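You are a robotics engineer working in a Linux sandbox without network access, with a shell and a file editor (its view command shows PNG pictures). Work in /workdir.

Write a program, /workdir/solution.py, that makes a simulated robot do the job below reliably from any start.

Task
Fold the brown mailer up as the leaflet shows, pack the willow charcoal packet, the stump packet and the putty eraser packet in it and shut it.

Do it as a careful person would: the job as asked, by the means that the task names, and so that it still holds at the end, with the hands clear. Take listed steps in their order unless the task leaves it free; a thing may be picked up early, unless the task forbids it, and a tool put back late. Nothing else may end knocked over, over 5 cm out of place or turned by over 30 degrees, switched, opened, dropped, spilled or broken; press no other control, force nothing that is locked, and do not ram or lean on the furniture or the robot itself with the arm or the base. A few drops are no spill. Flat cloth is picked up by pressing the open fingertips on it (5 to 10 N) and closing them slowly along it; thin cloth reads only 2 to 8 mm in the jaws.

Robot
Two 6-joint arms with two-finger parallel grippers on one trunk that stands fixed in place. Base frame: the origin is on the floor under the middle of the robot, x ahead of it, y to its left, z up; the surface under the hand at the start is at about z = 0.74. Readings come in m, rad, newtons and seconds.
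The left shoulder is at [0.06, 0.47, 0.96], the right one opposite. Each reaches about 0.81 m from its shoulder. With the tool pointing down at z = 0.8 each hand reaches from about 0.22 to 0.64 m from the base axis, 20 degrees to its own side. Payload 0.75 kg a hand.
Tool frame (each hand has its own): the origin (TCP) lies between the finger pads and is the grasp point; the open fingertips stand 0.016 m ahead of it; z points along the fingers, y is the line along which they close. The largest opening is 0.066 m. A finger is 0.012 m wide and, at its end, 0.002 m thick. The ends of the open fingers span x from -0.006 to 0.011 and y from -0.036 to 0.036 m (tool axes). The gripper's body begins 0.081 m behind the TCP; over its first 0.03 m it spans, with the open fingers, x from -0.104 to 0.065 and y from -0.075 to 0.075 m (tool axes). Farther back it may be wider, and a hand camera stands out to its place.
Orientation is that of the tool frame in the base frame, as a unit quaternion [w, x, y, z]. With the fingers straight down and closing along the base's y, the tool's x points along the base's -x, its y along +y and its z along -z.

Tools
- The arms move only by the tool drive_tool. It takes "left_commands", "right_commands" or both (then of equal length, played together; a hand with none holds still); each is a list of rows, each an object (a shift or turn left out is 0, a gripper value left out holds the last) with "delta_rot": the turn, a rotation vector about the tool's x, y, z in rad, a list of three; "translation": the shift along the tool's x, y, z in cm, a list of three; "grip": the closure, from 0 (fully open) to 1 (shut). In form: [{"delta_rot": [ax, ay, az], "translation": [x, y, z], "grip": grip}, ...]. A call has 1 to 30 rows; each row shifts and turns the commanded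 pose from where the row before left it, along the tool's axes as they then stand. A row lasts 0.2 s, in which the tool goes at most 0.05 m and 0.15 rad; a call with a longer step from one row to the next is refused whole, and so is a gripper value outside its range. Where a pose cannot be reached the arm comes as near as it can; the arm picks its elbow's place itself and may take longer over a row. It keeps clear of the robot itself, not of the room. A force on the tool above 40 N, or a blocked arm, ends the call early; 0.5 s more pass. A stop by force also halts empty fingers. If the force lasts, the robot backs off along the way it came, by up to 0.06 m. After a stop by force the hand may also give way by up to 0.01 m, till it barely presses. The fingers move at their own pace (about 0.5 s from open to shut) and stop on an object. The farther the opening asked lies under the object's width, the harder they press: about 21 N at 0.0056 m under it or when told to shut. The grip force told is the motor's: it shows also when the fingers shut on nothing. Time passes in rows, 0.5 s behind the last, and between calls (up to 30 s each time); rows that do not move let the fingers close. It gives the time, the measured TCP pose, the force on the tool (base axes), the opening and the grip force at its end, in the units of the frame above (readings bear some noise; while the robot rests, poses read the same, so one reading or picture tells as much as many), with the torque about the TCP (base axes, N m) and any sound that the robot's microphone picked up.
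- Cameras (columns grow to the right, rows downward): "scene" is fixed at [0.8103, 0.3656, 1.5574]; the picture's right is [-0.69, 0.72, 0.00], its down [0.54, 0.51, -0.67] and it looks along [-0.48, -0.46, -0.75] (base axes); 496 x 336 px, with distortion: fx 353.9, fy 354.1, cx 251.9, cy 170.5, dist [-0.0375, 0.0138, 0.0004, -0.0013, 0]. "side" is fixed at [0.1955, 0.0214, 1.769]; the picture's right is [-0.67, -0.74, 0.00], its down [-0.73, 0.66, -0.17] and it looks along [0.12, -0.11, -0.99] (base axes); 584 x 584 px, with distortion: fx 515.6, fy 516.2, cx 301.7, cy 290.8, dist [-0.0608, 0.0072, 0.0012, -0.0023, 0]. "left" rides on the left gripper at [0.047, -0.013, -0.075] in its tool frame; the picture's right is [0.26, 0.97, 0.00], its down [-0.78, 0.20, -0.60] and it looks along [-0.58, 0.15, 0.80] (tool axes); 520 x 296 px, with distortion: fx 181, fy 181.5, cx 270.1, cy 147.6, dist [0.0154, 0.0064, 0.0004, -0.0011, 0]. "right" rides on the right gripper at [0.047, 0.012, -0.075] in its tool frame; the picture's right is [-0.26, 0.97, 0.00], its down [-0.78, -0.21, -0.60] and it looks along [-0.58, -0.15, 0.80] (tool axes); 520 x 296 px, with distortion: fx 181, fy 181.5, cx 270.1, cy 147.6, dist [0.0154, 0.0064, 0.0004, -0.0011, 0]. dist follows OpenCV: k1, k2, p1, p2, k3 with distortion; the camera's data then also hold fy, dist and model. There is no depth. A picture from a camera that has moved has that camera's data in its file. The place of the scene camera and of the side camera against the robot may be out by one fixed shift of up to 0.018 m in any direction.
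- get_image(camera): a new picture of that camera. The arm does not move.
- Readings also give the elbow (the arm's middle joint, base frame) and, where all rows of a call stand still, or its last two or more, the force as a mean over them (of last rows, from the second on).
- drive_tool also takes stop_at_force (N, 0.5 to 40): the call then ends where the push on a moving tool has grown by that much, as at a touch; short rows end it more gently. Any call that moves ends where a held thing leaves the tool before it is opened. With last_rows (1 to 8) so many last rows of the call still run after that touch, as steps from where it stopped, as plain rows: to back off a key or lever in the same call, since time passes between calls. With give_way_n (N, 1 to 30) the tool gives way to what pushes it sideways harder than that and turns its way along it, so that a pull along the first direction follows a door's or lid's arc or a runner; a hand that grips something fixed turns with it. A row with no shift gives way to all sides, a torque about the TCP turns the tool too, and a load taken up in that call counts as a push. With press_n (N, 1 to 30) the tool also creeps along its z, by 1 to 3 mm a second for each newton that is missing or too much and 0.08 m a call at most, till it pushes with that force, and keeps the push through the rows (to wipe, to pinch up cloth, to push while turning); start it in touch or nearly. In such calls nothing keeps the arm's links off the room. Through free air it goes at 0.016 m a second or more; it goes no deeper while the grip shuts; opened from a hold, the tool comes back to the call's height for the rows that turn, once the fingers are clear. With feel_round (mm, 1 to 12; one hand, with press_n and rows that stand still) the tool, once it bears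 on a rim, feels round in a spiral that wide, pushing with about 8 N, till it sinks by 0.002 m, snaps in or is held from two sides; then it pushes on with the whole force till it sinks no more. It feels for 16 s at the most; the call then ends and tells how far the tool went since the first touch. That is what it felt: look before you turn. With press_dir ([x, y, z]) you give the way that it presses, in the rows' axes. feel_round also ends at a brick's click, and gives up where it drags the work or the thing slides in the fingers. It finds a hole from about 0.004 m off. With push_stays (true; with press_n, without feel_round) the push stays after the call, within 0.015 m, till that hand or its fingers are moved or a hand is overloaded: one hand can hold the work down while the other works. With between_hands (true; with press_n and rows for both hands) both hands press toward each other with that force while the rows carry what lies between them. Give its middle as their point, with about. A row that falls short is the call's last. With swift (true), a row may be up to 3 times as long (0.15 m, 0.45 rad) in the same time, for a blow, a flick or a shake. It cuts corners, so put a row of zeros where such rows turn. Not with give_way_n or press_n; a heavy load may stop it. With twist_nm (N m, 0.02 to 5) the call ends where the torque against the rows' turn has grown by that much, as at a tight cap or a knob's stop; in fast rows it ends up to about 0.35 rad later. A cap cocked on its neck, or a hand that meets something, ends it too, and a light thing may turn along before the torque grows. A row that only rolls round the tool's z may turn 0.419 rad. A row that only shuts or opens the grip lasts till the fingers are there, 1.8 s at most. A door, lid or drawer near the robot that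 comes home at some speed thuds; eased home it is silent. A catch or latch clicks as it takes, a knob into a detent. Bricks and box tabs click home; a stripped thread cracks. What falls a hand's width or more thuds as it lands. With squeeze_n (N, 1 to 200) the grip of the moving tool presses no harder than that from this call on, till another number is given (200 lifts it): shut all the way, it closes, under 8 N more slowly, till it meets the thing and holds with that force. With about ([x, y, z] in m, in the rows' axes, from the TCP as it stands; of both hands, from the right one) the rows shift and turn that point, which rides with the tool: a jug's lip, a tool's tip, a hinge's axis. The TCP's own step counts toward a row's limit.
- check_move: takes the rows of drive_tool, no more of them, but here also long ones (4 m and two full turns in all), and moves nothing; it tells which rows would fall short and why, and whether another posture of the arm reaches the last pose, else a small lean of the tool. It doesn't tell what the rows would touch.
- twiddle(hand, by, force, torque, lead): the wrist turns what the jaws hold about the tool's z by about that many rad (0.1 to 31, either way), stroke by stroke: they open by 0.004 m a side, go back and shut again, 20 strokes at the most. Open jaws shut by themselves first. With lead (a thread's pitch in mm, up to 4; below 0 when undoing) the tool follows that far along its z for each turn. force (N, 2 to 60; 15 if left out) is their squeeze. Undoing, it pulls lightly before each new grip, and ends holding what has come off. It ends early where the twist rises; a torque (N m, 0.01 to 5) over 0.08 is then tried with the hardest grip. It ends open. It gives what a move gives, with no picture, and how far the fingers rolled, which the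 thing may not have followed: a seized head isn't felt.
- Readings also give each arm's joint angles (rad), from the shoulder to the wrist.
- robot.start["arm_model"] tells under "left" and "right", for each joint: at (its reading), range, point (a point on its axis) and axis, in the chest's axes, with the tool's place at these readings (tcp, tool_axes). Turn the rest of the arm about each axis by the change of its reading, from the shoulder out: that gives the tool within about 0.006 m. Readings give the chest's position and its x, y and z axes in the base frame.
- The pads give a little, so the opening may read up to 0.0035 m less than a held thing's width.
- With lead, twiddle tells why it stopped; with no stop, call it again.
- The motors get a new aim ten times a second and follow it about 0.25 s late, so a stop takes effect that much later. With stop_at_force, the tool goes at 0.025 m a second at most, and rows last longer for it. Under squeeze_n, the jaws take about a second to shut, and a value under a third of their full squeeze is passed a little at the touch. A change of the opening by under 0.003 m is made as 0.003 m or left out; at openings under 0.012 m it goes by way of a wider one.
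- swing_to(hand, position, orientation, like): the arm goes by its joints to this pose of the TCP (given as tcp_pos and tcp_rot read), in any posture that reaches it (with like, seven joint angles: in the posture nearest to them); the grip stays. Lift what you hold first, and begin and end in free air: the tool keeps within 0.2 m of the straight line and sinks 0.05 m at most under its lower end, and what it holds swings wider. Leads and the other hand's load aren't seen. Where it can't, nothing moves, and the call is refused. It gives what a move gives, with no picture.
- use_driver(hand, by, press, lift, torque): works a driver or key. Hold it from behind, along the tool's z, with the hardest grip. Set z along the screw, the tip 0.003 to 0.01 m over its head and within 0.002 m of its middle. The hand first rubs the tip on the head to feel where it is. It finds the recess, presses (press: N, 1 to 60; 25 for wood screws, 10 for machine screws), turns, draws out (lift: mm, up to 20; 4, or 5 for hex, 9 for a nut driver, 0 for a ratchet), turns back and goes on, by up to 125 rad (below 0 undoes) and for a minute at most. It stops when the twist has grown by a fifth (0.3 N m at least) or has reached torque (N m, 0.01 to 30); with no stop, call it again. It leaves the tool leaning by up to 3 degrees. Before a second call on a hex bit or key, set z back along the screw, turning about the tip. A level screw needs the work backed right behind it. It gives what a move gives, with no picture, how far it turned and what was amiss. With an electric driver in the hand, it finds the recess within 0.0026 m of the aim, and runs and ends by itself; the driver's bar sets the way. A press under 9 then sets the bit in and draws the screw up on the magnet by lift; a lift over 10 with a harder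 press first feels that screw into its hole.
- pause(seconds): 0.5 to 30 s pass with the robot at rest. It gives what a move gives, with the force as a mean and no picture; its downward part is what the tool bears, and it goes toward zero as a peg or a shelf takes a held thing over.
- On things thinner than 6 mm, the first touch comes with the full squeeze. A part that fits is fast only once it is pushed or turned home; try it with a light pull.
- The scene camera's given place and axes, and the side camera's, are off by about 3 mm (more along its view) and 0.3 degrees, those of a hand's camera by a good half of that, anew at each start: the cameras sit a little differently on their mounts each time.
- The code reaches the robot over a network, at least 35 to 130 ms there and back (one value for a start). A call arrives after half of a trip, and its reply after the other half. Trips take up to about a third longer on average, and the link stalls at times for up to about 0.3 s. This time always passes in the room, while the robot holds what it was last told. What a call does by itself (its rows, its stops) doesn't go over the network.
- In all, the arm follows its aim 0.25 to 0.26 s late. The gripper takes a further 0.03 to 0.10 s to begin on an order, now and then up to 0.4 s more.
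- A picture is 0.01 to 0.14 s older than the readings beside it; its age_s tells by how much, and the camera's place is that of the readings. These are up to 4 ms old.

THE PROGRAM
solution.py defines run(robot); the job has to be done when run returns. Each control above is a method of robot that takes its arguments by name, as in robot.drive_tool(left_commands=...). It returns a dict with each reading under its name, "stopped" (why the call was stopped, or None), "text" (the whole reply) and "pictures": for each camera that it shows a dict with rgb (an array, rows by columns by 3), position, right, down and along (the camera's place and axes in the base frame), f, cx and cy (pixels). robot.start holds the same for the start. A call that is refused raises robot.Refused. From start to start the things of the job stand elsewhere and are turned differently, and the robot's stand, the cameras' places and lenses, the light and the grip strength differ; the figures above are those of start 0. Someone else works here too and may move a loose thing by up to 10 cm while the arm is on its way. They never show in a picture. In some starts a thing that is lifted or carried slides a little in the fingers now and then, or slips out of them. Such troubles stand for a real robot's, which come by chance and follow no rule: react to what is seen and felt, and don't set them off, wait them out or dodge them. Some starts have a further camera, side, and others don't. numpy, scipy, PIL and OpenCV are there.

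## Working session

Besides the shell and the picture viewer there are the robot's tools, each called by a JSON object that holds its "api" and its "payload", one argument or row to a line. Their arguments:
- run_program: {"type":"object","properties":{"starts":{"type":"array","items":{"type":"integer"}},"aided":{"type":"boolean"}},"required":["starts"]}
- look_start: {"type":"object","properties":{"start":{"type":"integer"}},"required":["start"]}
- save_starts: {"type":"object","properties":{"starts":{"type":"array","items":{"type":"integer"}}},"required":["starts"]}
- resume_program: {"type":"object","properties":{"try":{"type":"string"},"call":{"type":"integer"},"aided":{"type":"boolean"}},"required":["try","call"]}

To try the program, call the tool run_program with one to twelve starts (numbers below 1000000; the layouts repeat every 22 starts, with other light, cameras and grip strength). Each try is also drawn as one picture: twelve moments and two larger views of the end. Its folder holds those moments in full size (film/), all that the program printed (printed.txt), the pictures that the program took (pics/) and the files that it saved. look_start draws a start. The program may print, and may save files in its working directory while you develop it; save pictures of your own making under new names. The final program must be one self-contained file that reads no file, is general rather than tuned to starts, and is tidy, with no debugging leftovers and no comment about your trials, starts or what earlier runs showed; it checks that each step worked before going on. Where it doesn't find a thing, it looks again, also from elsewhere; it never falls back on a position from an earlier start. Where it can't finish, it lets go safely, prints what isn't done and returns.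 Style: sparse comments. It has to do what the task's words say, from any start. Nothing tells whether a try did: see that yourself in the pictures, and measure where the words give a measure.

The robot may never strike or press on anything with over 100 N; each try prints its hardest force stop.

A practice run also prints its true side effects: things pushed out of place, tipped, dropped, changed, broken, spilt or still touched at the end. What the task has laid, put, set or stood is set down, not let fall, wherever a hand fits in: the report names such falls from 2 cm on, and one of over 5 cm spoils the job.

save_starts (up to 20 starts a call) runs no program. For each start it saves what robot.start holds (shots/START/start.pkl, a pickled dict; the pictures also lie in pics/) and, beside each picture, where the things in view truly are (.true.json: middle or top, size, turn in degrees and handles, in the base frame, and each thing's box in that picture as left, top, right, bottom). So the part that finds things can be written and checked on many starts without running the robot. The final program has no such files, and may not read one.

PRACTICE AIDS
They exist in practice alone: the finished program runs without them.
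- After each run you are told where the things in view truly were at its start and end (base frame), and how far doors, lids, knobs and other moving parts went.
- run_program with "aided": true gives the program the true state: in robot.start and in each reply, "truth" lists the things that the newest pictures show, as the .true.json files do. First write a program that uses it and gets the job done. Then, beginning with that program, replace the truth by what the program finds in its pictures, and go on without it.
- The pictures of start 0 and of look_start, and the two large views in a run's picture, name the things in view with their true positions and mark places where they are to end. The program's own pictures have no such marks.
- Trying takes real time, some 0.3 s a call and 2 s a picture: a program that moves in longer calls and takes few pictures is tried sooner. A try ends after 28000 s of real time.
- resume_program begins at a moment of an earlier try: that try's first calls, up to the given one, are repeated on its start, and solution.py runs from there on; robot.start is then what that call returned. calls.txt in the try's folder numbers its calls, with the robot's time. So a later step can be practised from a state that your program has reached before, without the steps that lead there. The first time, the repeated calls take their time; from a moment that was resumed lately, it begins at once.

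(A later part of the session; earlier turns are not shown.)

```bash
cd /workdir; cat src/job.py
```

```text
from see import *
from plan import *

# Azimuth from the way out from the shoulder, tilt, roll and distance of the pictures for calibration.
SURVEY = ((0, 0, 0, 360), (-35, 25, 70, 290), (0, 40, 150, 280), (50, 30, 0, 270), (35, 25, -70, 290), (0, 15, -140, 260), (-50, 35, 0, 270))
# Where the mailer is best worked on, if there is room.
FLAT, SIDES, PACKING = (372, 225, -7), {"left": (385, 148, 0), "right": (375, 115, 0)}, (370, 90, -5)
# Places to look at when something is searched for.
SEARCH = ((430, -240), (420, -60), (420, -420), (300, -200), (540, -200), (400, 120), (400, 300))
RIGHT_EARS = ("right back ear", "right front ear")
BOARD = (140, 260, 18)
# The colours in which each packet may show, and its size.
PACKETS = {"willow charcoal": (("black", "grey"), (115, 40, 16)), "stump": (("yellow",), (105, 36, 16)),
           "putty eraser": (("blue",), (50, 40, 16))}


class Seeing(Steps):
    """Gets the hands about, and keeps the model of the scene true to the pictures."""

    def __init__(self, robot):
        self.left, self.right = Arm(robot, "left"), Arm(robot, "right")
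        self.left.other, self.right.other = self.right, self.left
        self.room, self.box, self.seen, self.packed = Room(), Mailer(375, 150, 0), None, {}

    def report(self, *_): pass

    def clearance(self, arm):
        """A function that tells how near the arm comes to anything at each of some joint positions."""
        others, girth = arm.other.cloud(arm.other.q_aim, arm.other.opening)
        things, forearm = cKDTree(np.vstack([self.box.surface(10), others[girth == 0]])), cKDTree(others[girth > 0])

        def gaps(joints, opening):
            points, girth = arm.cloud(joints, opening)
            near = [tree.query(points, distance_upper_bound=120)[0] for tree in (things, forearm)]
            return (np.min([near[0], near[1] - 40, self.room.gap(points), points[..., 2] - TABLE], 0) - girth).min(-1)

        return gaps

    def travel(self, arm, pose, opening=None):
        """Through free air to pose, by the shortest of a few ways that keeps clear of everything."""
        gaps, (p0, R0), (p1, R1), routes = self.clearance(arm), arm.aim(), pose, []
        upright = [(np.array([330, 300 * arm.side, 1000]), lean(-40 * arm.side, 15))]
        for via in ([], upright):
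            for up, out, back in ((0, 0, 0), (50, 0, 0), (0, 0, 50), (30, 60, 0), (110, 0, 0), (90, 120, 0)):
                shift = [0, out * arm.side, up]
                ends = [[(p + shift - R[:, 2] * back, R)] for p, R in ((p0, R0), (p1, R1))]
                ends = [end if up + back and arm.solve(*end[0])[1] > 0 else [] for end in ends]
                joints = arm.arc(ends[0] + via + ends[1] + [pose])
                cost = (np.maximum(28 - gaps(joints, max(arm.opening, opening or 0)), 0) ** 2).sum()
                routes.append((cost + 4 * len(joints), joints))
                if cost < 4:
                    break
            if cost < 4:
                break
        arm.drive(min(routes, key=lambda route: route[0])[1], opening)

    def park(self, arm):
        self.travel(arm, (np.array([260.0, 560.0 * arm.side, 980.0]), lean(20 * arm.side, 10)), OPEN)

    def snap(self, arm):
        arm.wait(0.5)
        self.seen = View(arm, arm.call("get_image", camera=arm.name)["pictures"][arm.name])
        return self.seen

    def view(self, arm, target, azimuth=None, tilt=0, roll=0, distance=300):
        """A picture of target from about that direction and distance."""
        gaps, changes = self.clearance(arm), grid(np.arange(-60, 61, 15), [-10, 0, 10, 20, 30], [0, 40, 80])
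        azimuth = self.outward(arm, target) if azimuth is None else azimuth
        for turned, tilted, farther in changes[np.argsort(length(changes * [1, 1.5, 0.5]), kind="stable")]:
            R = lean(azimuth + turned, tilt + tilted, roll)
            p = target - R @ ([43, -12 * arm.side, -91] + (distance + farther) * np.array([-0.27, 0.08 * arm.side, 0.96]))
            q, slack = arm.solve(p, R)
            if slack > 3 and gaps(q, OPEN) > 30:
                self.travel(arm, (p, R), OPEN)
                break
        return self.snap(arm)

    def outward(self, arm, target):
        return np.degrees(np.arctan2(*(target - arm.shoulder)[1::-1]))

    def calibrate(self):
        """Finds the flat blank, and by pictures of it from all round where the hands truly are."""
        outlines = []
        for arm, attitudes in ((self.left, SURVEY[:-1]), (self.right, SURVEY), (self.left, SURVEY[-1:])):
            self.park(arm.other)
            for azimuth, tilt, roll, distance in attitudes:
                target = self.box.at(40, 0)
                view = self.view(arm, target, self.outward(arm, target) + azimuth * arm.side, tilt, roll * arm.side, distance)
                box = find_box([view], self.box, *((56, 12) if outlines else (182, 54)))
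                box, outline = fit([view], box, {}, place=(0.01, 0.01, 0.01), nudge=(30, 6), reaches=(16, 12, 8, 5, 3, 2.5))
                self.report("survey", box.agreement)
                if box.agreement > 0.5:
                    outlines += outline
                    self.box, error = calibrate((self.left, self.right), outlines, self.box if len(outlines) > 1 else box)
        if len(outlines) < 11 or box.agreement <= 0.5 or error > 0.8:
            raise Trouble("the pictures of the flat mailer do not agree")
        self.room.measure(self.box)

    def look(self, arm, *loose):
        """Finds the mailer anew, from more sides if need be; the loose creases may be at any angle."""
        views, best, expected = [], None, self.box.place
        for azimuth, tilt, distance, reach in ((-60, 25, 300, 28), (-105, 15, 340, 126), (-15, 10, 380, 210)):
            centre = self.box.at(15, 20 * arm.side, 35)
            target = (centre + np.mean([self.box.middle(name) for name in loose] or [centre], axis=0)) / 2
            views.append(self.view(arm, target, self.box.yaw + azimuth * arm.side, tilt, 0, distance))
            box = locate(views[-2:], self.box, loose, self.fixed, reach)
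            self.report("located", len(views), box.agreement, *[box.doubt[name] for name in loose])
            if box.agreement > 0.4 and (best is None or box.agreement > best.agreement - 0.1):
                best, self.box = box, self.box.moved(box.place)
                surprise = len(views) == 1 and any(abs(box.angles[name] - self.box.angles[name]) > 18 for name in loose)
                if box.agreement > 0.55 and all(box.doubt[name] < 2.5 for name in loose[:2]) and not surprise:
                    break
        if best is None:
            raise Trouble("the mailer does not look as it should")
        self.box, self.watcher = best, arm
        if arm.other.holds and length((best.place - expected) * [1, 1, 2]) > 35:
            raise Trouble("the mailer is not held as it should be")

    def spot_board(self, view):
        wood = view.likeness("board") * (view.heights(self.box) < 0)
        place, quality = find_block(view, wood, BOARD, 0, ((self.room.near, self.room.far), (-600, 200)))
        self.report("board", place, quality)
        if quality > 0.5:
            self.room.board = place
        return place, quality

    def find_board(self):
        for x, y in SEARCH:
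            place, quality = self.spot_board(self.view(self.right, np.array([x, y, TABLE]), distance=400))
            if 0.2 < quality < 0.8:
                quality = self.spot_board(self.view(self.right, np.r_[place[:2], TABLE], distance=380))[1]
            if quality > 0.5:
                return
        raise Trouble("the board with the packets is not to be seen")

    def levels(self, place):
        """The heights at which a packet may lie at that place."""
        p = np.r_[place[:2], TABLE]
        if (abs(self.box.local(p)[:2]) < (50, 82)).all():
            return [CARD + 16 * layer for layer in range(len(self.packed) + 1)]
        beyond = (abs((p[:2] - self.room.board[:2]) @ rz(np.radians(self.room.board[2]))[:2, :2]) - np.divide(BOARD[:2], 2)).max()
        return [BOARD[2]] * int(beyond < 12) + [0] * int(beyond > -12)

    def spot(self, view, name, near=None):
        """The packet's place and level in this view, or None."""
        (colours, size), heights, found = PACKETS[name], view.heights(self.box), []
        spans = ((self.room.near, self.room.far + 30), (-620, 420)) if near is None else near[:2, None] + [-50, 50]
        for likeness in map(view.likeness, colours):
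            for level in {*self.levels(self.box.place), 0, BOARD[2]} if near is None else self.levels(near):
                place, quality = find_block(view, likeness * (heights < level + size[2]), size, level, spans)
                if level in self.levels(place) and quality > 0.45:
                    found.append((quality, place, level))
        self.report("spot", name, *[x for one in found for x in one])
        return max(found, key=lambda one: one[0])[1:] if found else None

    def find_packet(self, name):
        for x, y in (self.room.board[:2], self.box.place[:2], *SEARCH):
            view = self.view(self.right, np.array([x, y, TABLE + 20]), distance=340)
            self.spot_board(view)
            found = self.spot(view, name)
            if found:
                return found
        raise Trouble(f"the {name} packet is not to be seen")


class Job(Seeing):
    doing, setbacks, source = "starting", 0, None

    def room_for(self, *script):
        return Rehearsal(self, script).margins(self.box.place[None])[0]

    def shift(self, home, *script, avoid=None):
        """Slides the held box to where there is room for the steps of script; tells whether it moved."""
        place, margin = Rehearsal(self, script).best_place(self.box.place, home, avoid)
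        self.report("station", place, margin)
        moving = length(place - self.box.place) > 0
        if moving:
            self.carry(self.left if self.left.holds else self.right, place=place)
        return moving

    def station(self, home, *script, avoid=None):
        """As shift, and leaves the box's place freshly seen by the free hand."""
        holder = self.left if self.left.holds else self.right
        for _ in range(3):
            if not self.shift(home, *script, avoid=avoid) and self.watcher is holder.other:
                return
            self.lift(holder, -2)
            self.look(holder.other)
            if self.room_for(*script) > 4:
                return

    def grip(self, arm, panel, home):
        """Has arm hold the panel; where it has no room for that, the other hand first slides the box."""
        if arm.holds:
            return
        if self.room_for((Steps.hold, arm, panel)) < min(5, self.room_for((Steps.hold, arm.other, "front"))):
            self.hold(arm.other, "front")
            self.shift(home, (Steps.hold, arm, panel))
            self.let_go(arm.other)
            self.look(arm.other)
        self.hold(arm, panel)

    def free_hands(self):
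        """Lets go and backs out, from wherever a step broke off."""
        self.expect({name: min(angle, 103) for name, angle in self.box.angles.items()})
        for arm in sorted((self.left, self.right), key=lambda arm: arm.holds is not None):
            arm.pressing, arm.holds = False, None
            arm.sync()
            with suppress(Trouble):
                if len(arm.load) and arm.width > 20:
                    self.rise(arm, 115)
                    self.travel(arm, (self.source[0] + UP * 90, self.source[1]))
                    self.set_down(*self.source)
            arm.load = arm.load[:0]
            for height in (0, 170):
                with suppress(Trouble):
                    if arm.now()[0][2] < TABLE + 230:
                        arm.jaws(min(max(arm.opening, arm.width + 12, 30), OPEN))
                        self.rise(arm, height, 35)
                arm.sync()

    def achieve(self, what, action, inspect=None, done=None):
        """Repeats action till inspect has shown it to be done; without these two, till it ends without trouble."""
        self.doing, self.setbacks, informed = what, 0, True
        for _ in range(7):
            try:
                if informed:
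                    if done and done():
                        return
                    informed = False
                    action()
                    if not done:
                        return
                if inspect:
                    inspect()
                informed = True
            except Trouble as trouble:
                print(f"{what}: {trouble}")
                self.setbacks += 1
                self.free_hands()
        if not (done and informed and done()):
            raise Trouble("it did not work in several tries")

    def crease(self, panel, least, arm, action, *loose):
        self.achieve(f"folding the {panel} panel", action, lambda: self.look(arm, panel, *loose), lambda: self.box.angles[panel] > least)

    def room_at_ear(self, wall):
        return self.room_for((Steps.pinch_ear, wall), (Steps.take_ear, wall), (Steps.drop_ear,))

    def start_ear(self, wall):
        ear = f"left {wall} ear"
        for tilt in (2.4, 2.0, 2.8, 2.4):
            if self.box.angles[ear] > (20 if self.setbacks else 12.5):
                break
            self.pinch_ear(wall, tilt)
            self.look(self.left, ear)
        self.take_ear(wall)

    def make_room(self):
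        """Brings the flat blank nearer to where the left hand can get at its back ear."""
        if self.room_at_ear("front") > 4:
            self.start_ear("front")
            self.shift(FLAT, (Steps.drop_ear,), (Steps.pinch_ear, "back"), (Steps.take_ear, "back"))
            self.drop_ear()
        else:
            self.drag(np.r_[(FLAT - self.box.place)[:2] / 2, 0])

    def start_wall(self, wall):
        self.start_ear(wall)
        then = [(Steps.pinch_ear, "front"), (Steps.take_ear, "front")] if wall == "back" else []
        self.shift(FLAT, (Steps.raise_wall, wall), (Steps.fold_wall, wall), *then)
        self.raise_wall(wall)

    def first_ear(self):
        L, R, home = self.left, self.right, SIDES["left"]
        self.grip(R, "front", home)
        self.station(home, (Steps.carry, R, 79), (Steps.sweep_ear, L, "front"), (Steps.carry, R, 89), (Steps.let_go, R), (Steps.hold, R, "back"))
        self.carry(R, 79)
        self.look(L)
        self.sweep_ear(L, "front")
        self.carry(R, 89)
        self.let_go(R)

    def at_side(self, arm, step, *arguments, then=()):
        """Does a step at the arm's side of the box, while the other hand holds it."""
        holder, home = arm.other, SIDES[arm.name]
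        self.grip(holder, "back" if holder is self.right else "front", home)
        self.station(home, (step, arm, *arguments), *then)
        step(self, arm, *arguments)

    def start_side(self, arm):
        self.at_side(arm, Steps.raise_side)
        if arm is self.left:
            self.carry(arm.other, 89)
        self.lift(arm.other, -2)

    def least(self, panels):
        return min(self.box.angles[panel] for panel in panels)

    def right_ear(self):
        self.at_side(self.right, Steps.sweep_ear, "back" if self.box.angles["right back ear"] <= 78 else "front")

    def start_right_side(self):
        """An ear that stands out would block the rising wall."""
        if self.least(RIGHT_EARS) <= 78:
            self.right_ear()
        else:
            self.start_side(self.right)

    def latch(self, arm):
        outer, top, inner = (f"{arm.name} {panel}" for panel in ("outer", "top", "inner"))
        clicks, tries = arm.clicks, []

        def action():
            tries.append(arm)
            self.at_side(arm, Steps.roll_side, then=[(Steps.let_go, arm.other)])
            if arm is self.left:
                self.let_go(arm.other)

        def inspect():
            self.look(arm, *(() if arm.clicks > clicks else (outer, inner)))

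        def done():
            angles = self.box.angles
            return arm.clicks > clicks or len(tries) > 1 and angles[outer] > 82 and angles[top] + angles[inner] > 165

        self.achieve(f"rolling in the {arm.name} wall", action, inspect, done)
        self.expect(latched(arm.name))
        self.fixed |= set(latched(arm.name))

    def open_lid(self):
        self.grip(self.left, "front", PACKING)
        self.station(PACKING, (Steps.bend_lid,))
        self.bend_lid()

    def accept(self, name, place, level):
        """Counts the packet as packed if it lies inside the box, clear of the walls and the lid."""
        if (abs(self.box.local(cuboid(PACKETS[name][1], place, level))) < (46, 75, 58)).all():
            self.packed[name] = place
        return name in self.packed

    def choose_grasp(self, p, yaw, level, inside):
        """The hand's attitude for taking a packet at p, and its tilt in the box; moves the box to where both have room."""
        arm, options, plans = self.right, [], []
        for end, tilt, skew in grid((0, 180), (22, 28, 34)[:len(self.packed) + 1], (0, -10, 10)):
            R = lean(yaw + end, tilt, 180, skew)
            slack = min(arm.solve(p, R)[1], arm.solve(p + UP * 80, R)[1], 15)
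            options.append((slack - abs(wrap(yaw + end - self.box.yaw - 90)) / 60 - tilt / 6 - abs(skew) / 2, slack, R, tilt))
        options.sort(key=lambda option: -option[0])
        if inside:
            return options[0][2:]
        for _, slack, R, tilt in options[:6]:
            way = np.vstack([arm.hand(OPEN) @ R.T + p + UP * height for height in range(0, 101, 20)])
            margin = Rehearsal(self, [(Steps.put, level, tilt)]).best_place(self.box.place, PACKING, way)[1]
            plans.append((min(slack, margin), way, R, tilt))
            if plans[-1][0] > 8:
                break
        way, R, tilt = max(plans, key=lambda plan: plan[0])[1:]
        self.report("grasp", len(plans), tilt, max(plan[0] for plan in plans))
        self.station(PACKING, (Steps.put, level, tilt), avoid=way)
        return R, tilt

    def transfer(self, name):
        """Takes a packet from wherever it lies, by its long sides, and sets it on the others in the box."""
        arm, size, goal = self.right, PACKETS[name][1], CARD + 16 * len(self.packed)
        self.grip(self.left, "front", PACKING)
        place, level = self.find_packet(name)
        if self.accept(name, place, level):
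            return
        p, inside = np.r_[place[:2], TABLE + level + 7], self.levels(place)[0] == CARD
        R, tilt = self.choose_grasp(p, place[2], goal, inside)
        self.travel(arm, (p + UP * 75, R), size[1] + (10 if inside else 22))
        for leeway in (25, 8):
            found = self.spot(self.snap(arm), name, place)
            if found and self.accept(name, *found):
                return self.rise(arm, 135)
            turned = wrap(found[0][2] - place[2], 180) if found else 0
            if not found or length(found[0][:2] - place[:2]) > leeway or abs(turned) > leeway:
                raise Trouble(f"the {name} packet is not where it was")
            place, level = found
            p, R = np.r_[place[:2], TABLE + level + 7], rz(np.radians(turned)) @ R
            arm.move((p + UP * 30, R))
        self.pick(p, R, size[1])
        arm.load, self.source = (cuboid(size, place, level) - p) @ R, (p, R)
        arm.move((p + UP * 20, R), (np.r_[p[:2], TABLE + 100], R), step=15)
        self.put(goal, tilt)

    def pack(self, name):
        def inspect():
            self.look(self.right)
            for again in (False, True):
                view = self.view(self.right, self.box.at(0, 0, 20), self.box.yaw + 20) if again else self.seen
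                found = self.spot(view, name, self.box.place)
                if name in self.packed or found and self.accept(name, *found):
                    return

        self.achieve(f"packing the {name} packet", lambda: self.transfer(name), inspect, lambda: name in self.packed)

    def ready_lid(self):
        L, R = self.left, self.right
        self.grip(L, "front", PACKING)
        self.station(SIDES["right"], (Steps.let_go, L), (Steps.hold, R, "lid"), (Steps.bend, L, "tuck", 138), (Steps.carry, R, 0),
                     (Steps.bend, L, "left wing", 66), (Steps.fold_wing, L), (Steps.hold_lid, L), (Steps.let_go, R),
                     (Steps.bend, R, "right wing", 66), (Steps.fold_wing, R), (Steps.tip_lid,), (Steps.fold_tuck,), (Steps.shut_lid,))
        self.let_go(L)
        self.look(R, "lid")

    def start_tuck(self):
        if not self.right.holds:
            self.hold(self.right, "lid")
        self.look(self.left, "lid")
        self.bend(self.left, "tuck", 138)

    def wing(self, arm):
        panel, holder = arm.name + " wing", arm.other
        if not holder.holds:
            self.look(holder, "lid", "tuck")
            self.hold_lid(holder)
        if arm.holds:
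            self.let_go(arm)
        self.carry(holder, 0)
        holder.settle(4, 1)
        self.look(arm)
        if self.box.angles[panel] < 22:
            self.bend(arm, panel, 66)
        self.fold_wing(arm)

    def close(self):
        if self.box.angles["lid"] > 62:
            return self.press_lid()
        if self.left.holds:
            self.tip_lid()
        self.look(self.left, "lid", "tuck")
        self.fold_tuck()
        self.shut_lid()

    def walls(self):
        L = self.left
        self.achieve("making room", self.make_room, lambda: self.look(L, "left front ear"),
                     lambda: self.room_at_ear("back") > np.clip(self.room_at_ear("front"), 4, 8))
        for wall, upright, dwell in (("back", 62, 0), ("front", 81, 25)):
            self.crease(wall, 11, L, partial(self.start_wall, wall), f"left {wall} ear")
            self.crease(wall, upright, L, partial(self.fold_wall, wall, dwell), f"left {wall} ear")

    def left_side(self):
        L = self.left
        self.crease("left front ear", 80, L, self.first_ear)
        self.crease("left back ear", 62, L, partial(self.at_side, L, Steps.sweep_ear, "back", 12))
        self.crease("left outer", 25, L, partial(self.start_side, L), "left inner")
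        self.latch(L)

    def right_side(self):
        R = self.right
        self.achieve("finding the board", self.find_board)
        self.crease("right back ear", 78, R, self.right_ear)
        self.achieve("folding the right ears", self.right_ear, lambda: self.look(R, *RIGHT_EARS), lambda: self.least(RIGHT_EARS) > 78)
        self.crease("right outer", 25, R, self.start_right_side, "right inner", *RIGHT_EARS)
        self.latch(R)

    def packets(self):
        self.achieve("bending the lid back", self.open_lid, lambda: self.look(self.right, "lid"), lambda: self.box.angles["lid"] < -25)
        for name in PACKETS:
            self.pack(name)

    def lid(self):
        L, R = self.left, self.right
        self.achieve("making room for the lid", self.ready_lid, lambda: self.look(R, "lid"))
        self.crease("tuck", 35, L, self.start_tuck, "lid")
        for arm in (L, R):
            self.crease(arm.name + " wing", 83, arm, partial(self.wing, arm), "lid")
        self.crease("lid", 84, L, self.close)

    def begin(self):
        self.achieve("finding the mailer", self.calibrate)
        self.achieve("finding the board", self.find_board)


def run(robot):
    job = Job(robot)
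    try:
        for part in (job.begin, job.walls, job.left_side, job.right_side, job.packets, job.lid):
            part()
        print("The mailer is folded, packed and shut.")
    except Exception as error:
        print(f"Not done: {job.doing}, and all that comes after it ({error}).")
        job.free_hands()
    for arm in (job.left, job.right):
        with suppress(Trouble):
            job.park(arm)
```

```bash
cd /workdir; cat src/steps.py
```

```text
from model import *

# How each hand is held for a step: azimuth, tilt and roll as for the left side of the blank;
# for "roll" the roll, skew and place along the wall; for a hold the tilt and roll.
ATTITUDE = {
    "left": {"front ear": (-90, 45, 90), "back ear": (-75, 55, 90), "side": (-90, 42, -90), "roll": (90, 13, 0),
             "front": (40, 180), "lid": (65, 180), "tuck": (70, 180), "wing": (30, 0)},
    "right": {"front ear": (-100, 35, 60), "back ear": (-75, 55, 90), "side": (-90, 42, -90), "roll": (90, 15, 1),
              "front": (42, 0), "back": (70, 0), "lid": (70, 180), "tuck": (70, 180), "wing": (32, 0)},
}
HOLDS = {"front": (-98, 37, 40), "back": (95.5, 70, 85), "lid": (172, 50, 100), "tuck": (254, 40, 60), "wing": (165, 111, 45)}
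# Place (u, v), skew and roll of the grip on an ear, with its wall flat and with its wall raised.
LOW_GRIP = {"back": (80, 113, 25, -90), "front": (78, 113, 10, -90)}
HIGH_GRIP = {"back": (87, 108, 39, 90), "front": (87, 108, 42, -90)}
CREASING = 30


def latched(side):
    angles = {"outer": 90, "top": 94, "inner": 85, "front ear": 89, "back ear": 89}
    return {"front": 90, "back": 90, **{f"{side} {panel}": angle for panel, angle in angles.items()}}


class Steps:
    """The moves that fold and pack the mailer, each from where the model has it."""

    fixed, watcher = frozenset(), None

    def note(self, *a, **k): pass
    tips = tab = tuck = note

    def expect(self, angles):
        self.box = self.box.folded(angles)

    def rise(self, arm, height=120, back=0):
        p, R = arm.aim()
        p = p - R[:, 2] * back
        arm.move((p, R), (np.r_[p[:2], max(p[2], TABLE + height)], R))

    def lift(self, holder, height):
        p, R = holder.aim()
        holder.move((p + UP * (height - holder.raised), R), step=6)
        holder.raised = height

    def clasp(self, arm, panel):
        if not 0.7 < arm.width < 10:
            raise Trouble(f"the {arm.name} hand did not get hold of the {panel}")
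        arm.holds, arm.raised = panel, 0

    def drag(self, shift):
        """Slides the flat blank with both fingertips on its base."""
        arm, box = self.left, self.box
        p, R = box.at(-20, 40), box.lean(0, 0)
        depth = 3 * arm.softness(p)
        self.travel(arm, (p + UP * 70, R), OPEN)
        arm.move((p + UP * 12, R))
        arm.anchor()
        arm.move((p - UP * depth, R), step=3)
        arm.move((p - UP * depth + shift, R), step=10)
        self.box = box.moved(box.place + 0.7 * shift)
        self.rise(arm)

    def pinch_ear(self, wall, tilt=2.4):
        """Starts the fold of a left ear that lies flat: one fingertip at its edge, the other on top, just past its crease."""
        arm, box = self.left, self.box
        R, inward = box.lean(-90, tilt, -90), -box.axes[:, 1]
        p = box.at(76 if wall == "back" else -76, 107.5)
        depth = 2.6 * arm.softness(p)
        self.travel(arm, (p + UP * 50, R), 58)
        arm.pressing = True
        arm.move((p + UP * 25, R), (p + UP * 8, R), step=9)
        arm.anchor()
        arm.move((p + UP * 0.3, R), step=3)
        p[2] = arm.now()[0][2] - depth
        arm.move((p, R), step=3)
        arm.jaws(0, squeeze=7, rows=1)
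        self.tips("squeezed")
        width, tip = arm.width, np.r_[arm.now()[0][:2], p[2] + 1] + toward(R, inward) * arm.width / 2

        def turned(a, lift=0):
            R = box.lean(-90, -a, -90)
            return tip + UP * lift - toward(R, inward) * width / 2, R

        top = max(a for a in range(25, 56, 5) if a == 25 or arm.solve(*turned(a))[1] > 3)
        arm.play([turned(a) for a in (*np.arange(1 - tilt, 4), 6, *range(10, top + 1, 5))])
        self.tips("turned")
        arm.pressing = False
        arm.play([turned(top, depth + 1), turned(top - 2, depth + 6)], [0, OPEN])
        arm.move(turned(top - 8, depth + 16), turned(15, 50), turned(10, 85), step=15)
        self.expect({f"left {wall} ear": spring_back(top + 6)})

    def on_ear(self, wall, angle, ear_angle, u, v, skew, roll):
        R, t = self.box.folded({wall: angle, f"left {wall} ear": ear_angle}).frame(f"left {wall} ear")
        g = 1 if wall == "back" else -1
        return R @ [g * u, v, 0] + t, R @ lean(-90 - g * skew, 90, roll)

    def take_ear(self, wall, angle=45, grip=None):
        """Takes the wall's left ear by its faces, which brings it to angle."""
        arm, ear = self.left, f"left {wall} ear"
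        p, R = self.on_ear(wall, self.box.angles[wall], angle, *(grip or LOW_GRIP[wall]))
        astride = p + toward(R, UP) * 36 * sin(self.box.angles[ear] - angle)
        astride[2] = max(astride[2], TABLE + 10.5)
        self.travel(arm, (astride - R[:, 2] * 60 + UP * 15, R), 22)
        arm.move((astride - R[:, 2] * 42, R))
        arm.anchor()
        arm.move((astride, R), step=8)
        self.tips("astride")
        arm.jaws(0, rows=1)
        arm.move((p, R), step=3)
        self.clasp(arm, ear)
        self.expect({ear: angle})
        self.note("ear held")

    def drop_ear(self):
        arm = self.left
        arm.jaws(30, rows=1)
        ear, arm.holds, (p, R) = arm.holds, None, arm.aim()
        p = p - toward(R, UP) * 5
        arm.move((p - R[:, 2] * 40, R), (p - R[:, 2] * 60 + self.box.axes[:, 1] * 50 + UP * 30, R))
        self.expect({ear: 25})

    def raise_wall(self, wall):
        """Turns the wall part of the way up by the ear that the left hand holds."""
        top = 84 if wall == "back" else 46
        way = np.r_[np.linspace(0, top, 13)[1:], np.linspace(top, spring_back(top), 7)[1:]]
        self.left.move(*[self.on_ear(wall, a, 45, *LOW_GRIP[wall]) for a in way], step=15)
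        self.expect({wall: spring_back(top - 6)})
        self.drop_ear()

    def fold_wall(self, wall, dwell=0):
        """Lays the wall right over by its left ear, so that it springs back to upright."""
        arm, ear, grip = self.left, f"left {wall} ear", HIGH_GRIP[wall]

        def bent(a):
            return np.interp(a, [0, 30, 60, 100, 155], [50, 40, 30, 0, -30])

        def grasp(a):
            p, R = self.on_ear(wall, a, bent(a), *grip)
            return p - UP * np.interp(a, [30, 90], [0, 1.5]), R

        start = self.box.angles[wall]
        self.take_ear(wall, bent(start), grip)
        arm.move(*[grasp(a) for a in np.linspace(start, 152, 24)[1:]], step=15)
        arm.wait(dwell)
        self.note("over")
        arm.move(*[grasp(a) for a in np.linspace(152, 90, 11)[1:]], step=15)
        arm.jaws(30, rows=1)
        arm.holds, (p, R) = None, arm.aim()
        arm.move((p - R[:, 2] * 40, R), (p - R[:, 2] * 60 + self.box.axes[:, 1] * 76, R))
        self.expect({wall: 86 if dwell else 73, ear: 3, f"right {wall} ear": -6})

    def hold(self, arm, panel):
        """Takes a panel by its faces: the front wall from above, any other from the side."""
        box, kind = self.box.folded({"front": 92}) if "front" in self.fixed else self.box, panel.split()[-1]
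        (tilt, roll), (u, v, depth), (R, t) = ATTITUDE[arm.name][kind], HOLDS[kind], box.frame(panel)
        p, R = R @ [u, v * arm.side, 0] + t, R @ ry(np.sign(u) * np.pi / 2) @ lean(-90 * arm.side, tilt, roll * arm.side)
        self.travel(arm, (p - R[:, 2] * (depth + 20) + UP * 50, R), 44)
        arm.move((p - R[:, 2] * depth, R))
        arm.anchor()
        arm.move((p, R), step=15)
        arm.jaws(0, rows=4)
        self.clasp(arm, panel)
        self.watcher = None

    def let_go(self, arm):
        arm.jaws(36)
        (p, R), depth = arm.aim(), HOLDS[arm.holds.split()[-1]][2]
        arm.holds = None
        arm.move((p - R[:, 2] * depth, R), (p - R[:, 2] * (depth + 20) + UP * 50, R))

    def carry(self, arm, angle=None, place=None):
        """Slides the box over the table, or turns the held panel, with the arm that holds it."""
        box, panel, (p, R), way = self.box, arm.holds, arm.aim(), []
        p, arm.raised = p - UP * arm.raised, 0
        R0, t0 = box.frame(panel)
        new = np.r_[box.place if place is None else place, box.angles[panel] if angle is None else angle]
        for *place, angle in np.linspace(np.r_[box.place, box.angles[panel]], new, 9)[1:]:
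            self.box = box.moved(place).folded({panel: angle})
            R1, t1 = self.box.frame(panel)
            way.append((R1 @ R0.T @ (p - t0) + t1, R1 @ R0.T @ R))
        arm.move(*way, step=10)

    def sweep_ear(self, arm, wall, dwell=CREASING):
        box, s = self.box, arm.side
        panel, g = f"{arm.name} {wall} ear", 1 if wall == "back" else -1
        R = box.lean(*ATTITUDE[arm.name][wall + " ear"], side=s)

        def push(a):
            return box.folded({panel: a}).on(panel, g * np.interp(a, [50, 95], [80, 66]), s * 122, -4), R

        p = push(-25)[0]
        away, clear = box.axes @ [0, s * 70, 45], box.axes @ [0, s * 100, 85]
        self.travel(arm, (p + clear, R), 0)
        arm.move((p + away, R), (p + away / 4, R))
        arm.anchor()
        arm.move((p, R), *[push(a) for a in range(-12, 154, 11)], step=8)
        arm.settle(3, 1)
        arm.wait(dwell)
        self.note("ear")
        p = push(125)[0]
        arm.move(push(139), (p, R), (p + UP * 60, R), step=7)
        arm.move((p + clear + UP * 25, R))
        self.expect({panel: 86})

    def raise_side(self, arm):
        """The other hand lifts the box, so that a finger gets under the side's free edge and can turn it up."""
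        box, s = self.box, arm.side
        inward, R = box.axes @ [0, -s, 0], box.lean(*ATTITUDE[arm.name]["side"], side=s)

        def hook(a, ahead=2.0):
            m = box.folded({arm.name + " outer": a})
            tip = m.on(arm.name + " inner", -25, s * 220, -1.4) + R[:, 2] * 22
            if a + box.angles[arm.name + " top"] + box.angles[arm.name + " inner"] > 48:
                tip = m.on(arm.name + " inner", -25, s * 198, -1.4)
            return tip + inward * ahead + toward(R, inward) * 22 + UP * max(0, TABLE + 7 - tip[2]), R

        p = hook(0, -34)[0]
        self.travel(arm, (p + UP * 110, R), 44)
        self.lift(arm.other, 26)
        arm.move((p + UP * 14, R))
        arm.anchor()
        arm.move((p, R), step=5)
        self.tips("before", arm)
        arm.move(hook(0), hook(10), step=6)
        self.lift(arm.other, 0)
        arm.move(*[hook(a) for a in np.linspace(12, 96, 22)], step=10)
        self.note("side up")
        arm.move(*[hook(a) for a in range(88, 39, -8)], step=15)
        self.rise(arm, back=50)
        self.expect({arm.name + " outer": 42})

    def roll_side(self, arm):
        """One finger pushes the inner wall over and down, the other comes down outside, and the jaws close."""
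        box, s = self.box, arm.side
        inward = box.axes @ [0, -s, 0]
        roll, skew, u = ATTITUDE[arm.name]["roll"]
        R = box.lean(-90, 0, roll, skew, side=s)

        def inner(p, opening=48):
            return p - toward(R, inward) * opening / 2, R

        def behind(a):
            return box.folded({arm.name + " outer": a}).on(arm.name + " inner", u, s * 200, -10)

        start, rolled = box.angles[arm.name + " outer"], box.angles[arm.name + " top"] + box.angles[arm.name + " inner"]
        if rolled < 60:
            p = inner(behind(start) - inward * 34)[0]
            self.travel(arm, (p + UP * 70, R), 48)
            arm.move((p, R))
            arm.anchor()
            arm.move(*[inner(behind(a)) for a in np.linspace(start, 84, 8)], step=10)
            arm.move(*[inner(box.at(u, s * (85 + 39 * cos(a)), 65 + 37 * sin(a))) for a in range(100, 181, 10)], step=6)
        else:
            ridge = box.on(arm.name + " outer", u, s * 151)
            self.travel(arm, inner(ridge + inward * 30 + UP * 85, 64), 64)
            arm.move(inner(ridge + inward * 30 + UP * 55, 64))
            arm.anchor()
            arm.move(inner(ridge + inward * 30 + UP * 15, 64), inner(ridge + inward * 55 - UP * 11, 64), step=8)
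            self.tab("astride", arm)
            arm.move(inner(box.at(u, s * 46, 34)), step=5, opening=48)
            self.tab("up", arm)
        arm.move(inner(box.at(u, s * 46, 20)), inner(box.at(u, s * 46, 9)), step=6)
        self.tab("down", arm)
        arm.settle(3.5, 1)
        self.tab("down", arm)
        gaps = np.arange(44, 15, -4)
        arm.play([inner(box.at(u, s * (92 - w), 9), w) for w in gaps], gaps, squeeze_n=15)
        p = box.at(u, s * 85.5, 9)
        arm.move((p, R), step=1, opening=0)
        arm.jaws(0, squeeze=21)
        self.tab("shut", arm)
        arm.jaws(0, squeeze=6, rows=1)
        arm.move(*[(p, box.lean(-90, -tilt, roll, skew, side=s)) for tilt in (3, 6, 9, 9)])
        self.tab("tilted", arm)
        arm.jaws(24, rows=1)
        self.tab("open", arm)
        self.expect(latched(arm.name))
        strip = box.at(u, s * 84.5, 66)
        arm.move((p - R[:, 2] * 40, R), (strip + UP * 26, R))
        arm.move((strip + UP * 10, R), step=5, opening=5)
        arm.anchor()
        arm.pressing = True
        arm.move((strip - UP * (6 + 1.8 * arm.softness(p)), R), step=3)
        self.tab("pressed", arm)
        arm.pressing = False
        self.rise(arm, back=70)

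    def bend_lid(self):
        """Bends the lid back, to make room for the hand."""
        arm, box = self.right, self.box
        R = box.lean(30, 40)

        def push(a):
            return box.folded({"lid": a}).on("lid", 190, -48, 3), R

        p = push(20)[0]
        self.travel(arm, (p - R[:, 2] * 70, R), 0)
        arm.move((p, R))
        arm.anchor()
        arm.move(*[push(a) for a in range(10, -86, -5)], step=12)
        self.note("lid back")
        arm.move(*[push(a) for a in range(-75, -14, 10)], (p - R[:, 2] * 70, R), step=15)
        self.expect({"lid": -40})

    def pick(self, p, R, width):
        arm = self.right
        arm.anchor()
        arm.move((p, R), step=6)
        arm.settle(3, 1)
        arm.jaws(0, squeeze=8, rows=1)
        if abs(arm.width - width) > 5:
            raise Trouble("the packet is not in the jaws as it should be")

    def set_down(self, p, R, aside=np.zeros(3)):
        """Lowers the packet to p; down to the height of the walls it keeps aside by that much."""
        arm = self.right
        over = np.r_[p[:2], TABLE + 100] + aside
        self.tips("carried", arm)
        arm.move((over, R), (over - UP * 5, R))
        arm.anchor()
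        arm.move((over - UP * 38, R), (p + UP * 8, R), (p, R), step=6)
        arm.settle(2)
        self.tips("down", arm)
        arm.jaws(arm.width + 8, rows=2)
        arm.load = arm.load[:0]
        arm.move((p + UP * 22, R), (over + UP * 20, R), step=12)

    def put(self, level, tilt):
        arm, box = self.right, self.box
        R = box.lean(90, tilt, 180)
        self.travel(arm, (box.at(-15, -170, 115), R))
        self.set_down(box.at(-3, 2, level + 7), R, box.axes @ [6, -10, 0])
        arm.move((box.at(-15, -150, 135), R))

    def bend(self, arm, panel, angle):
        """Creases the tuck or a wing by its faces, while the other hand holds the lid."""
        self.hold(arm, panel)
        self.carry(arm, angle)
        self.tuck("over")
        self.carry(arm, spring_back(angle))
        self.let_go(arm)

    def hold_lid(self, arm):
        """Takes the lid from the side, or by its tuck where the wing is in the way."""
        self.hold(arm, "lid" if self.box.angles[arm.name + " wing"] < 15 else "tuck")
        arm.holds = "lid"

    def tip_lid(self):
        """Bends the lid so far forward that it leans over the box when let go."""
        self.carry(self.left, 44)
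        self.left.wait(5)
        self.tuck("tipped")
        self.carry(self.left, 16)
        self.let_go(self.left)

    def fold_wing(self, arm):
        """One finger sweeps the wing round while the other passes behind the lid."""
        box, s = self.box, arm.side
        panel, (tilt, roll), F = arm.name + " wing", ATTITUDE[arm.name]["lid"], box.frame("lid")[0]
        R, forward = F @ ry(np.pi / 2) @ lean(-90 * s, tilt, roll * s), F[:, 2]

        def push(a):
            give = 10 * cos(min(a, 110)) * forward - 9 * s * sin(a) * F[:, 1]
            return box.folded({panel: a}).on(panel, 172, s * 117, -3) + give - forward * 30, R

        p = push(0)[0] - forward * 25
        self.travel(arm, (p - R[:, 2] * 60 + UP * 50, R), 60)
        arm.move((p - R[:, 2] * 40, R), (p, R))
        arm.anchor()
        arm.move(*[push(a) for a in range(0, 148, 7)], step=8)
        arm.wait(12)
        self.note("wing")
        p = push(90)[0] + F[:, 1] * s * 40
        arm.move(push(125), push(110), (p, R), (p - R[:, 2] * 40 + UP * 50, R), step=12)
        self.expect({panel: 90})

    def fold_tuck(self):
        """One finger sweeps the tuck over and down, the other comes down behind the lid."""
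        arm, box = self.left, self.box
        skew = max(box.angles["lid"] - 28, -16)
        R = box.lean(-90, 0, 0, skew)
        back = toward(R, box.axes[:, 0])

        def push(a, opening=60, depth=4):
            return box.folded({"tuck": a}).on("tuck", 257, 25, depth) + back * opening / 2, R

        p = push(box.angles["tuck"], depth=-30)[0]
        self.travel(arm, (p + UP * 40, box.lean(-90, 15, 0, skew)), 60)
        arm.move((p, R))
        arm.anchor()
        arm.move(push(box.angles["tuck"]), step=8)
        angles = np.linspace(box.angles["tuck"], 125, 11)[1:]
        gaps = np.repeat([56, 52, 48, 44, 40], 2)
        arm.play([push(a, w) for a, w in zip(angles, gaps)], gaps)
        self.expect({"tuck": 125})
        arm.holds, arm.raised = "lid", 0
        self.tuck("caged")

    def shut_lid(self):
        """Lowers the lid between the jaws till the tuck is inside the front wall, then presses it home."""
        arm = self.left
        self.carry(arm, 56)
        self.tuck("tuck in")
        box, back = self.box, self.box.axes[:, 0]

        def press(a, w):
            R = box.lean(-90, 0, 0, np.interp(a, [60, 88], [29, -10]))
            return box.folded({"lid": a}).on("lid", 173, 25, -1.4) - toward(R, back) * w / 2, R

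        arm.pressing = True
        angles = np.arange(60, 99, 2)
        gaps = np.interp(angles, [70, 80], [40, 56])
        arm.play([press(a, w) for a, w in zip(angles, gaps)], gaps)
        self.tuck("pressed")
        arm.pressing, arm.holds = False, None
        self.rise(arm, 170)
        self.expect({"lid": 90, "tuck": 90, "right wing": 100})

    def press_lid(self):
        arm, box = self.left, self.box
        R = box.lean(-90, 15)
        way = [(box.folded({"lid": a}).on("lid", 190, 20, -1.4), R) for a in np.arange(box.angles["lid"] - 20, 99, 3)]
        self.travel(arm, (way[0][0] + UP * 50, R), 0)
        arm.move(way[0])
        arm.anchor()
        arm.play(way)
        self.rise(arm, 170)
        self.expect({"lid": 90})
```

```bash
cd /workdir; cat dev/full.py; cat dev/harness.py; cat dev/faulty.py; cat dev/alldry.sh; cat dev/build.py
```

```text
import sys; sys.path.insert(0,'/workdir/dev')
from harness import *
@guarded
def run(robot): parts(begin(robot,check=False))
"dev job: logging, checkpoints, truth beside the estimate"
import sys,os,pickle,inspect,time; sys.path[:0]=['/workdir/src','/workdir/dev']
from job import *
import job
np.set_printoptions(precision=1,suppress=True,linewidth=220)
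_log=[None]
def P(*a):
    if _log[0] is None: _log[0]=open('log.txt','w')
    print(*a,file=_log[0],flush=True)
def short(n): return n.replace('brown mailer ','').replace('lid wing','wing').replace('tuck flap','tuck').replace('wall top','top').replace(' wall','')
PIVOT={'front':(-51.5,0),'back':(51.5,0),'lid':(114.5,0),'tuck':(214.3,0)}
for n,s in (('left',1),('right',-1)):
    PIVOT.update({n+' front ear':(-83.7,s*85),n+' back ear':(83.7,s*85),n+' wing':(162.85,s*77.1),n+' outer':(0,s*88.3),n+' top':(0,s*151.25),n+' inner':(0,s*158.1)})
class Spy:
    "counts and logs the calls"
    def __init__(s,robot,n=0,check=True): s.r=robot; s.n=n; s.start=robot.start; s.Refused=robot.Refused; s.check=check; s.t=0; s.truth={}; s.last=None; s.pic=None
    def __getattr__(s,name):
        if name.startswith('__'): raise AttributeError(name)
        def f(**k):
            if name=='drive_tool' and s.check:
                c=s.r.check_move(**{a:b for a,b in k.items() if a.endswith('commands')}); s.n+=1
                if c['text']!='every row is in reach': P('  CHECK',s.n,c['text'][:300])
            o=getattr(s.r,name)(**k); s.n+=1
            if name!='get_image':
                s.t=o.get('t',s.t); s.last=o
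                t=[l for l in o['text'].split('\n') if l and not l.startswith(('left','right','chest','t:','stops so'))]
                if t or o['stopped']: P('  call',s.n,str(t or o['stopped'])[:250])
            else:
                if 'heard' in o.get('text',''): P('  pic call',s.n,o['text'][-80:])
                s.truth={short(t['name']):t for t in o.get('truth',[])}; s.pic=o['pictures'][k['camera']]
            return o
        return f
def truth_box(S,old):
    m=S.get('brown mailer'); ang={k:t['now'] for k,t in S.items() if k in PANELS and 'now' in t}
    A=dict(old.angles) if old else dict.fromkeys(PANELS,0.0); A.update(ang); M=Mailer(0,0,0,A)
    a=[];x=[]
    if m: a.append([0,0]); x.append(m['centre'][:2])
    for k in ang:
        p=PANELS[k][0]; ok=True
        while p!='base': ok&=p in ang; p=PANELS[p][0]
        if ok: a.append(M.on(k,*PIVOT[k])[:2]); x.append(S[k]['pivot'][:2])
    if len(a)<3: return Mailer(*old.place,A)
    a=np.array(a)@[1,1j]; x=1000*np.array(x)@[1,1j]; yaw=np.angle(((x-x.mean())*(a-a.mean()).conj()).sum()); c=x.mean()-np.exp(1j*yaw)*a.mean()
    return Mailer(c.real,c.imag,np.degrees(yaw),A)
def ab(k): return k.replace('left ','L').replace('right ','R').replace('front ear','fe').replace('back ear','be')
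def show(b,S=None): return '(%.0f %.0f %.1f) '%tuple(b.place)+' '.join('%s=%.0f%s'%(ab(k),a,'?' if S and k not in S else '') for k,a in b.angles.items() if abs(a)>1.7)
_last={}
def brief(b,S):
    "only the creases that changed since they were last shown"
    o=[k for k in b.angles if k in S and abs(b.angles[k]-_last.get(k,0))>2.5]; _last.update({k:b.angles[k] for k in o})
    return '(%.0f %.0f %.1f) '%tuple(b.place)+' '.join('%s=%.0f'%(ab(k),b.angles[k]) for k in o) if S else ''
class Dev(Job):
    notes=True; gauge=np.zeros(3); extra=('scene',)
    @property
    def spy(s): return s.left.robot
    def G(s,place):
        "true place -> own frame"
        return np.r_[(rz(np.radians(s.gauge[2]))@[*place[:2],0])[:2]+s.gauge[:2],place[2]+s.gauge[2]]
    def true(s,cams,S=None):
        S=dict(S or {})
        for c in cams: s.spy.get_image(camera=c); S.update(s.spy.truth)
        return S
    def tbox(s,S):
        b=truth_box(S,s.box)
        return b if (b.place==s.box.place).all() else b.moved(s.G(b.place))
    @property
    def aided(s): return 'truth' in s.spy.start
    def snap(s,arm):
        v=super().snap(arm); v.picture=s.spy.pic; v.truth=s.spy.truth; v.n=s.spy.n; s.views=getattr(s,'views',[])[-3:]+[v]
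        pickle.dump(dict(arm=arm.name,pic=s.spy.pic,arms=[{k:x for k,x in a.__dict__.items() if k not in('robot','other')} for a in (s.left,s.right)],truth=v.truth,box=s.box,gauge=s.gauge),open('v%04d.pkl'%v.n,'wb'))
        return v
    def report(s,tag,*a):
        if tag=='survey': s.survey=getattr(s,'survey','')+' %.2f'%a[0]; return
        if tag=='located' and a[0]==1: return
        P(tag,*['%.2f'%x if isinstance(x,float) else x for x in a])
    def calibrate(s):
        s.survey=''
        try: super().calibrate()
        finally: P('CAL',s.survey,'box',s.box.place,*[f'{a.name} {np.degrees(a.offsets)} {a.shift}' for a in (s.left,s.right)])
        S=s.true(('scene',),s.spy.truth) if s.aided else {}
        if 'brown mailer' in S:
            t=truth_box(S,None); a=s.box.yaw-t.yaw; s.gauge=np.r_[s.box.place[:2]-(rz(np.radians(a))@[t.x,t.y,0])[:2],a]; P('true',t.place)
    def free_hands(s):
        import traceback; e=sys.exc_info()[1]
        P('TROUBLE #%d'%s.spy.n,s.doing,'|',repr(e),[f'{t.name}:{t.lineno}' for t in traceback.extract_tb(e.__traceback__)][1:])
        if 'injected' not in str(e):
            from PIL import Image
            S={}
            for c in ('scene','left','right'): Image.fromarray(np.asarray(s.spy.get_image(camera=c)['pictures'][c]['rgb'])).save('my_%d_%s.png'%(s.spy.n,c)); S.update(s.spy.truth)
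            b=s.tbox(S); P('   state',show(b,S),*[f'| {a.name[0]} {b.local(a.now()[0])} w {a.width:.1f}' for a in (s.left,s.right)])
        super().free_hands()
    def look(s,arm,*loose):
        before=s.box; t0=time.process_time(); n0=s.spy.n
        try: super().look(arm,*loose)
        finally:
            est=s.box; v=s.views[-1]; o=''; b=est; S={}
            if s.aided:
                S=s.true(s.extra,v.truth); b=s.tbox(S); m=S.get('brown mailer',{})
                o='| z %.0f tilt %s err %s '%(1000*m.get('centre',[0,0,0.7414])[2]-741.4,m.get('tilt'),est.place-b.place)+' '.join('%s%+.0f'%(ab(k),est.angles[k]-b.angles[k]) for k in b.angles if k in S and abs(est.angles[k]-b.angles[k])>3)
            pickle.dump(dict(views=[w.n for w in s.views if w.n>n0],before=before,fixed=s.fixed,loose=loose,truth=b,seen=list(S),est=est),open('l%04d.pkl'%v.n,'wb'))
            P('look',arm.name[0],'#%d t%.0f'%(v.n,s.spy.t),'(%.0f %.0f %.1f)'%tuple(est.place),*['%s=%.0f'%(ab(k),est.angles[k]) for k in loose],'ag %.2f'%getattr(est,'agreement',0),o)
    def spot(s,view,name,near=None):
        f=super().spot(view,name,near); t=view.truth.get(name+' packet')
        if f and t: e=f[0]-s.G([*(1000*np.array(t['centre'][:2])),t['yaw']]); P('     err',np.r_[e[:2],wrap(e[2],180),f[1]+748-1000*t['centre'][2]],'local',s.box.local(np.r_[f[0][:2],TABLE]))
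        return f
    def note(s,tag):
        if not s.notes: return
        S=s.true(('scene',)) if s.aided else {}; b=s.tbox(S)
        P('   ',tag,'#%d'%s.spy.n,brief(b,S),*[f'| {a.name[0]} at {b.local(a.now()[0])} err {(a.now()[0]-a.aim()[0])@b.axes} w {a.width:.1f}' for a in (s.left,s.right) if length(b.local(a.now()[0]))<250])
        s.fault(tag)
    def tips(s,tag,arm=None):
        if not s.notes: return
        a=arm or s.left; S=s.true((a.name,)) if s.aided else {}; b=s.tbox(S); p,R=a.now(); T=[b.local(p+k*R[:,1]*a.width/2) for k in (1,-1)]
        o=''
        if len(a.load):
            t=S.get(s.doing[12:]); T=[b.local(p)]
            if t: o='packet %s tilt %s'%(b.local(np.r_[s.G([*(1000*np.array(t['centre'][:2])),0])[:2],1000*t['centre'][2]])-T[0],t.get('tilt'))
        P('   ',tag,'#%d'%s.spy.n,brief(b,S),'tips',*T,'w %.1f'%a.width,'err',(p-a.aim()[0])@b.axes,'F',s.spy.last[a.name+'_contact_force'],o)
        s.fault(tag,a)
    def tab(s,tag,a):
        if not s.notes: return
        h=a.name; S=s.true((h,)) if s.aided else {}; b=s.tbox(S); A=[b.angles[f'{h} {k}'] for k in ('outer','top','inner')]
        P('   ',tag,'#%d'%s.spy.n,np.array(A),'tab',b.local(b.on(h+' inner',0,a.side*222.1))[1:].round(2).tolist(),'w %.1f'%a.width,'at',b.local(a.now()[0]),'f/b %.0f %.0f'%(b.angles['front'],b.angles['back']),'tilt',S.get('brown mailer',{}).get('tilt'),[k for k in ('outer','top','inner') if f'{h} {k}' not in S] or '')
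        s.fault(tag)
    def tuck(s,tag):
        S=s.true(('scene','left','right')); b=s.tbox(S); m=S.get('brown mailer',{}); o=''
        for a in (s.left,s.right):
            p,R=a.now(); F,t=b.frame('lid'); o+=f' | {a.name[0]} '+' '.join(str((p+k*R[:,1]*a.width/2-t)@F) for k in ((1,-1) if a.width>15 else (0,)))+' w %.1f'%a.width
        P('   tuck',tag,'(%.0f %.0f %.1f)'%tuple(b.place),*['%s=%.0f'%(k,b.angles[k]) if k in S else k+'?' for k in ('back','lid','tuck')],'z %.0f'%(1000*m.get('centre',[0,0,0])[2]-741.4),'tilt',m.get('tilt'),o)
        s.fault(tag)
    faults=()
    def fault(s,tag,arm=None):
        for f in s.faults:
            if f[0] in s.doing and f[1]==tag:
                s.faults=[g for g in s.faults if g is not f]; P('FAULT',f)
                if f[2:]: s.spy.drive_tool(right_commands=[{'grip':0.1}]); s.spy.drive_tool(right_commands=[{'grip':1}]); s.right.wait(0.5)
                raise Trouble('injected')
    def save(s,name):
        r=s.spy; s.left.robot=s.right.robot=None; s.views=[]; s.seen=None; pickle.dump((s.__dict__,r.n),open(name+'.pkl','wb')); s.left.robot=s.right.robot=r; P('SAVED',name,'call',r.n)
def begin(robot,resume=None,cls=Dev,check=True):
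    if type(robot).__name__=='Fake': return robot.dry(resume)
    if resume:
        d,n=pickle.load(open('/workdir/runs/'+resume+'.pkl','rb')); J=cls.__new__(cls); J.__dict__.update(d); J.left.robot=J.right.robot=Spy(robot,n,check); J.left.pressing=J.right.pressing=False
        return J
    return cls(Spy(robot,0,check))

def parts(J,names='begin walls left_side right_side packets lid'):
    try:
        for n in names.split(): getattr(J,n)(); J.save(n)
        P('FINISHED t%.0f'%J.spy.t)
    except Exception as e:
        if type(J).__name__=='DryJob': raise
        J.free_hands()
    for a in (J.left,J.right):
        with suppress(Trouble): J.park(a)
def guarded(f):
    import traceback
    def run(robot):
        try: f(robot)
        except Exception as e:
            if type(robot).__name__=='Fake': raise
            P('ENDED',type(e).__name__,e,[f'{t.name}:{t.lineno}' for t in traceback.extract_tb(e.__traceback__)][2:])
    return run
import sys,os; sys.path.insert(0,'/workdir/dev')
from harness import *
FAULTS={66:[('rolling in the left','down')],67:[('rolling in the right','down')],68:[('rolling in the left','shut'),('stump','carried',1)],69:[('rolling in the right','shut'),('lid panel','caged')],
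 70:[('willow','carried',1)],71:[('right wing','wing 130')],72:[('putty','carried',1),('left wing','wing 130')],73:[('lid panel','tuck in')]}
@guarded
def run(robot):
    J=begin(robot,check=False)
    if 'start' in os.getcwd(): J.faults=FAULTS.get(int(os.getcwd().split('start')[-1].split('/')[0]),())
    parts(J)
cd /workdir; (python3 dev/dry.py 0,1,2,3,4,5,6,7,8,9,10 > /tmp/d1.txt 2>&1 & python3 dev/dry.py 11,12,13,14,15,16,17,18,19,20,21 > /tmp/d2.txt 2>&1; wait); cat /tmp/d1.txt /tmp/d2.txt | sed -E 's/\[ */[/g; s/  +/ /g; s/ ; / /g; s/action\/|at_side\/|achieve\/|<lambda>\///g' | cut -c1-200
"src/*.py -> one file: python3 dev/build.py OUT"
import re,sys
out=[]
for name in ('core','model','see','steps','plan','job'):
    s=open(f'/workdir/src/{name}.py').read()
    s=re.sub(r'^from \w+ import \*\n','',s,flags=re.M)
    s=re.sub(r'^ +self\.(note|tips|tab|tuck|report)\(.*\n','',s,flags=re.M)
    s=re.sub(r'^    def note\(self.*\n    tips = .*\n\n','',s,flags=re.M)
    s=re.sub(r'^    def report\(self.*\n\n','',s,flags=re.M)
    out.append(s.strip('\n'))
head='''"""Folds the brown mailer, packs the three packets in it and shuts it."""\n\n'''
open(sys.argv[1],'w').write(head+'\n\n\n'.join(out)+'\n')
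```

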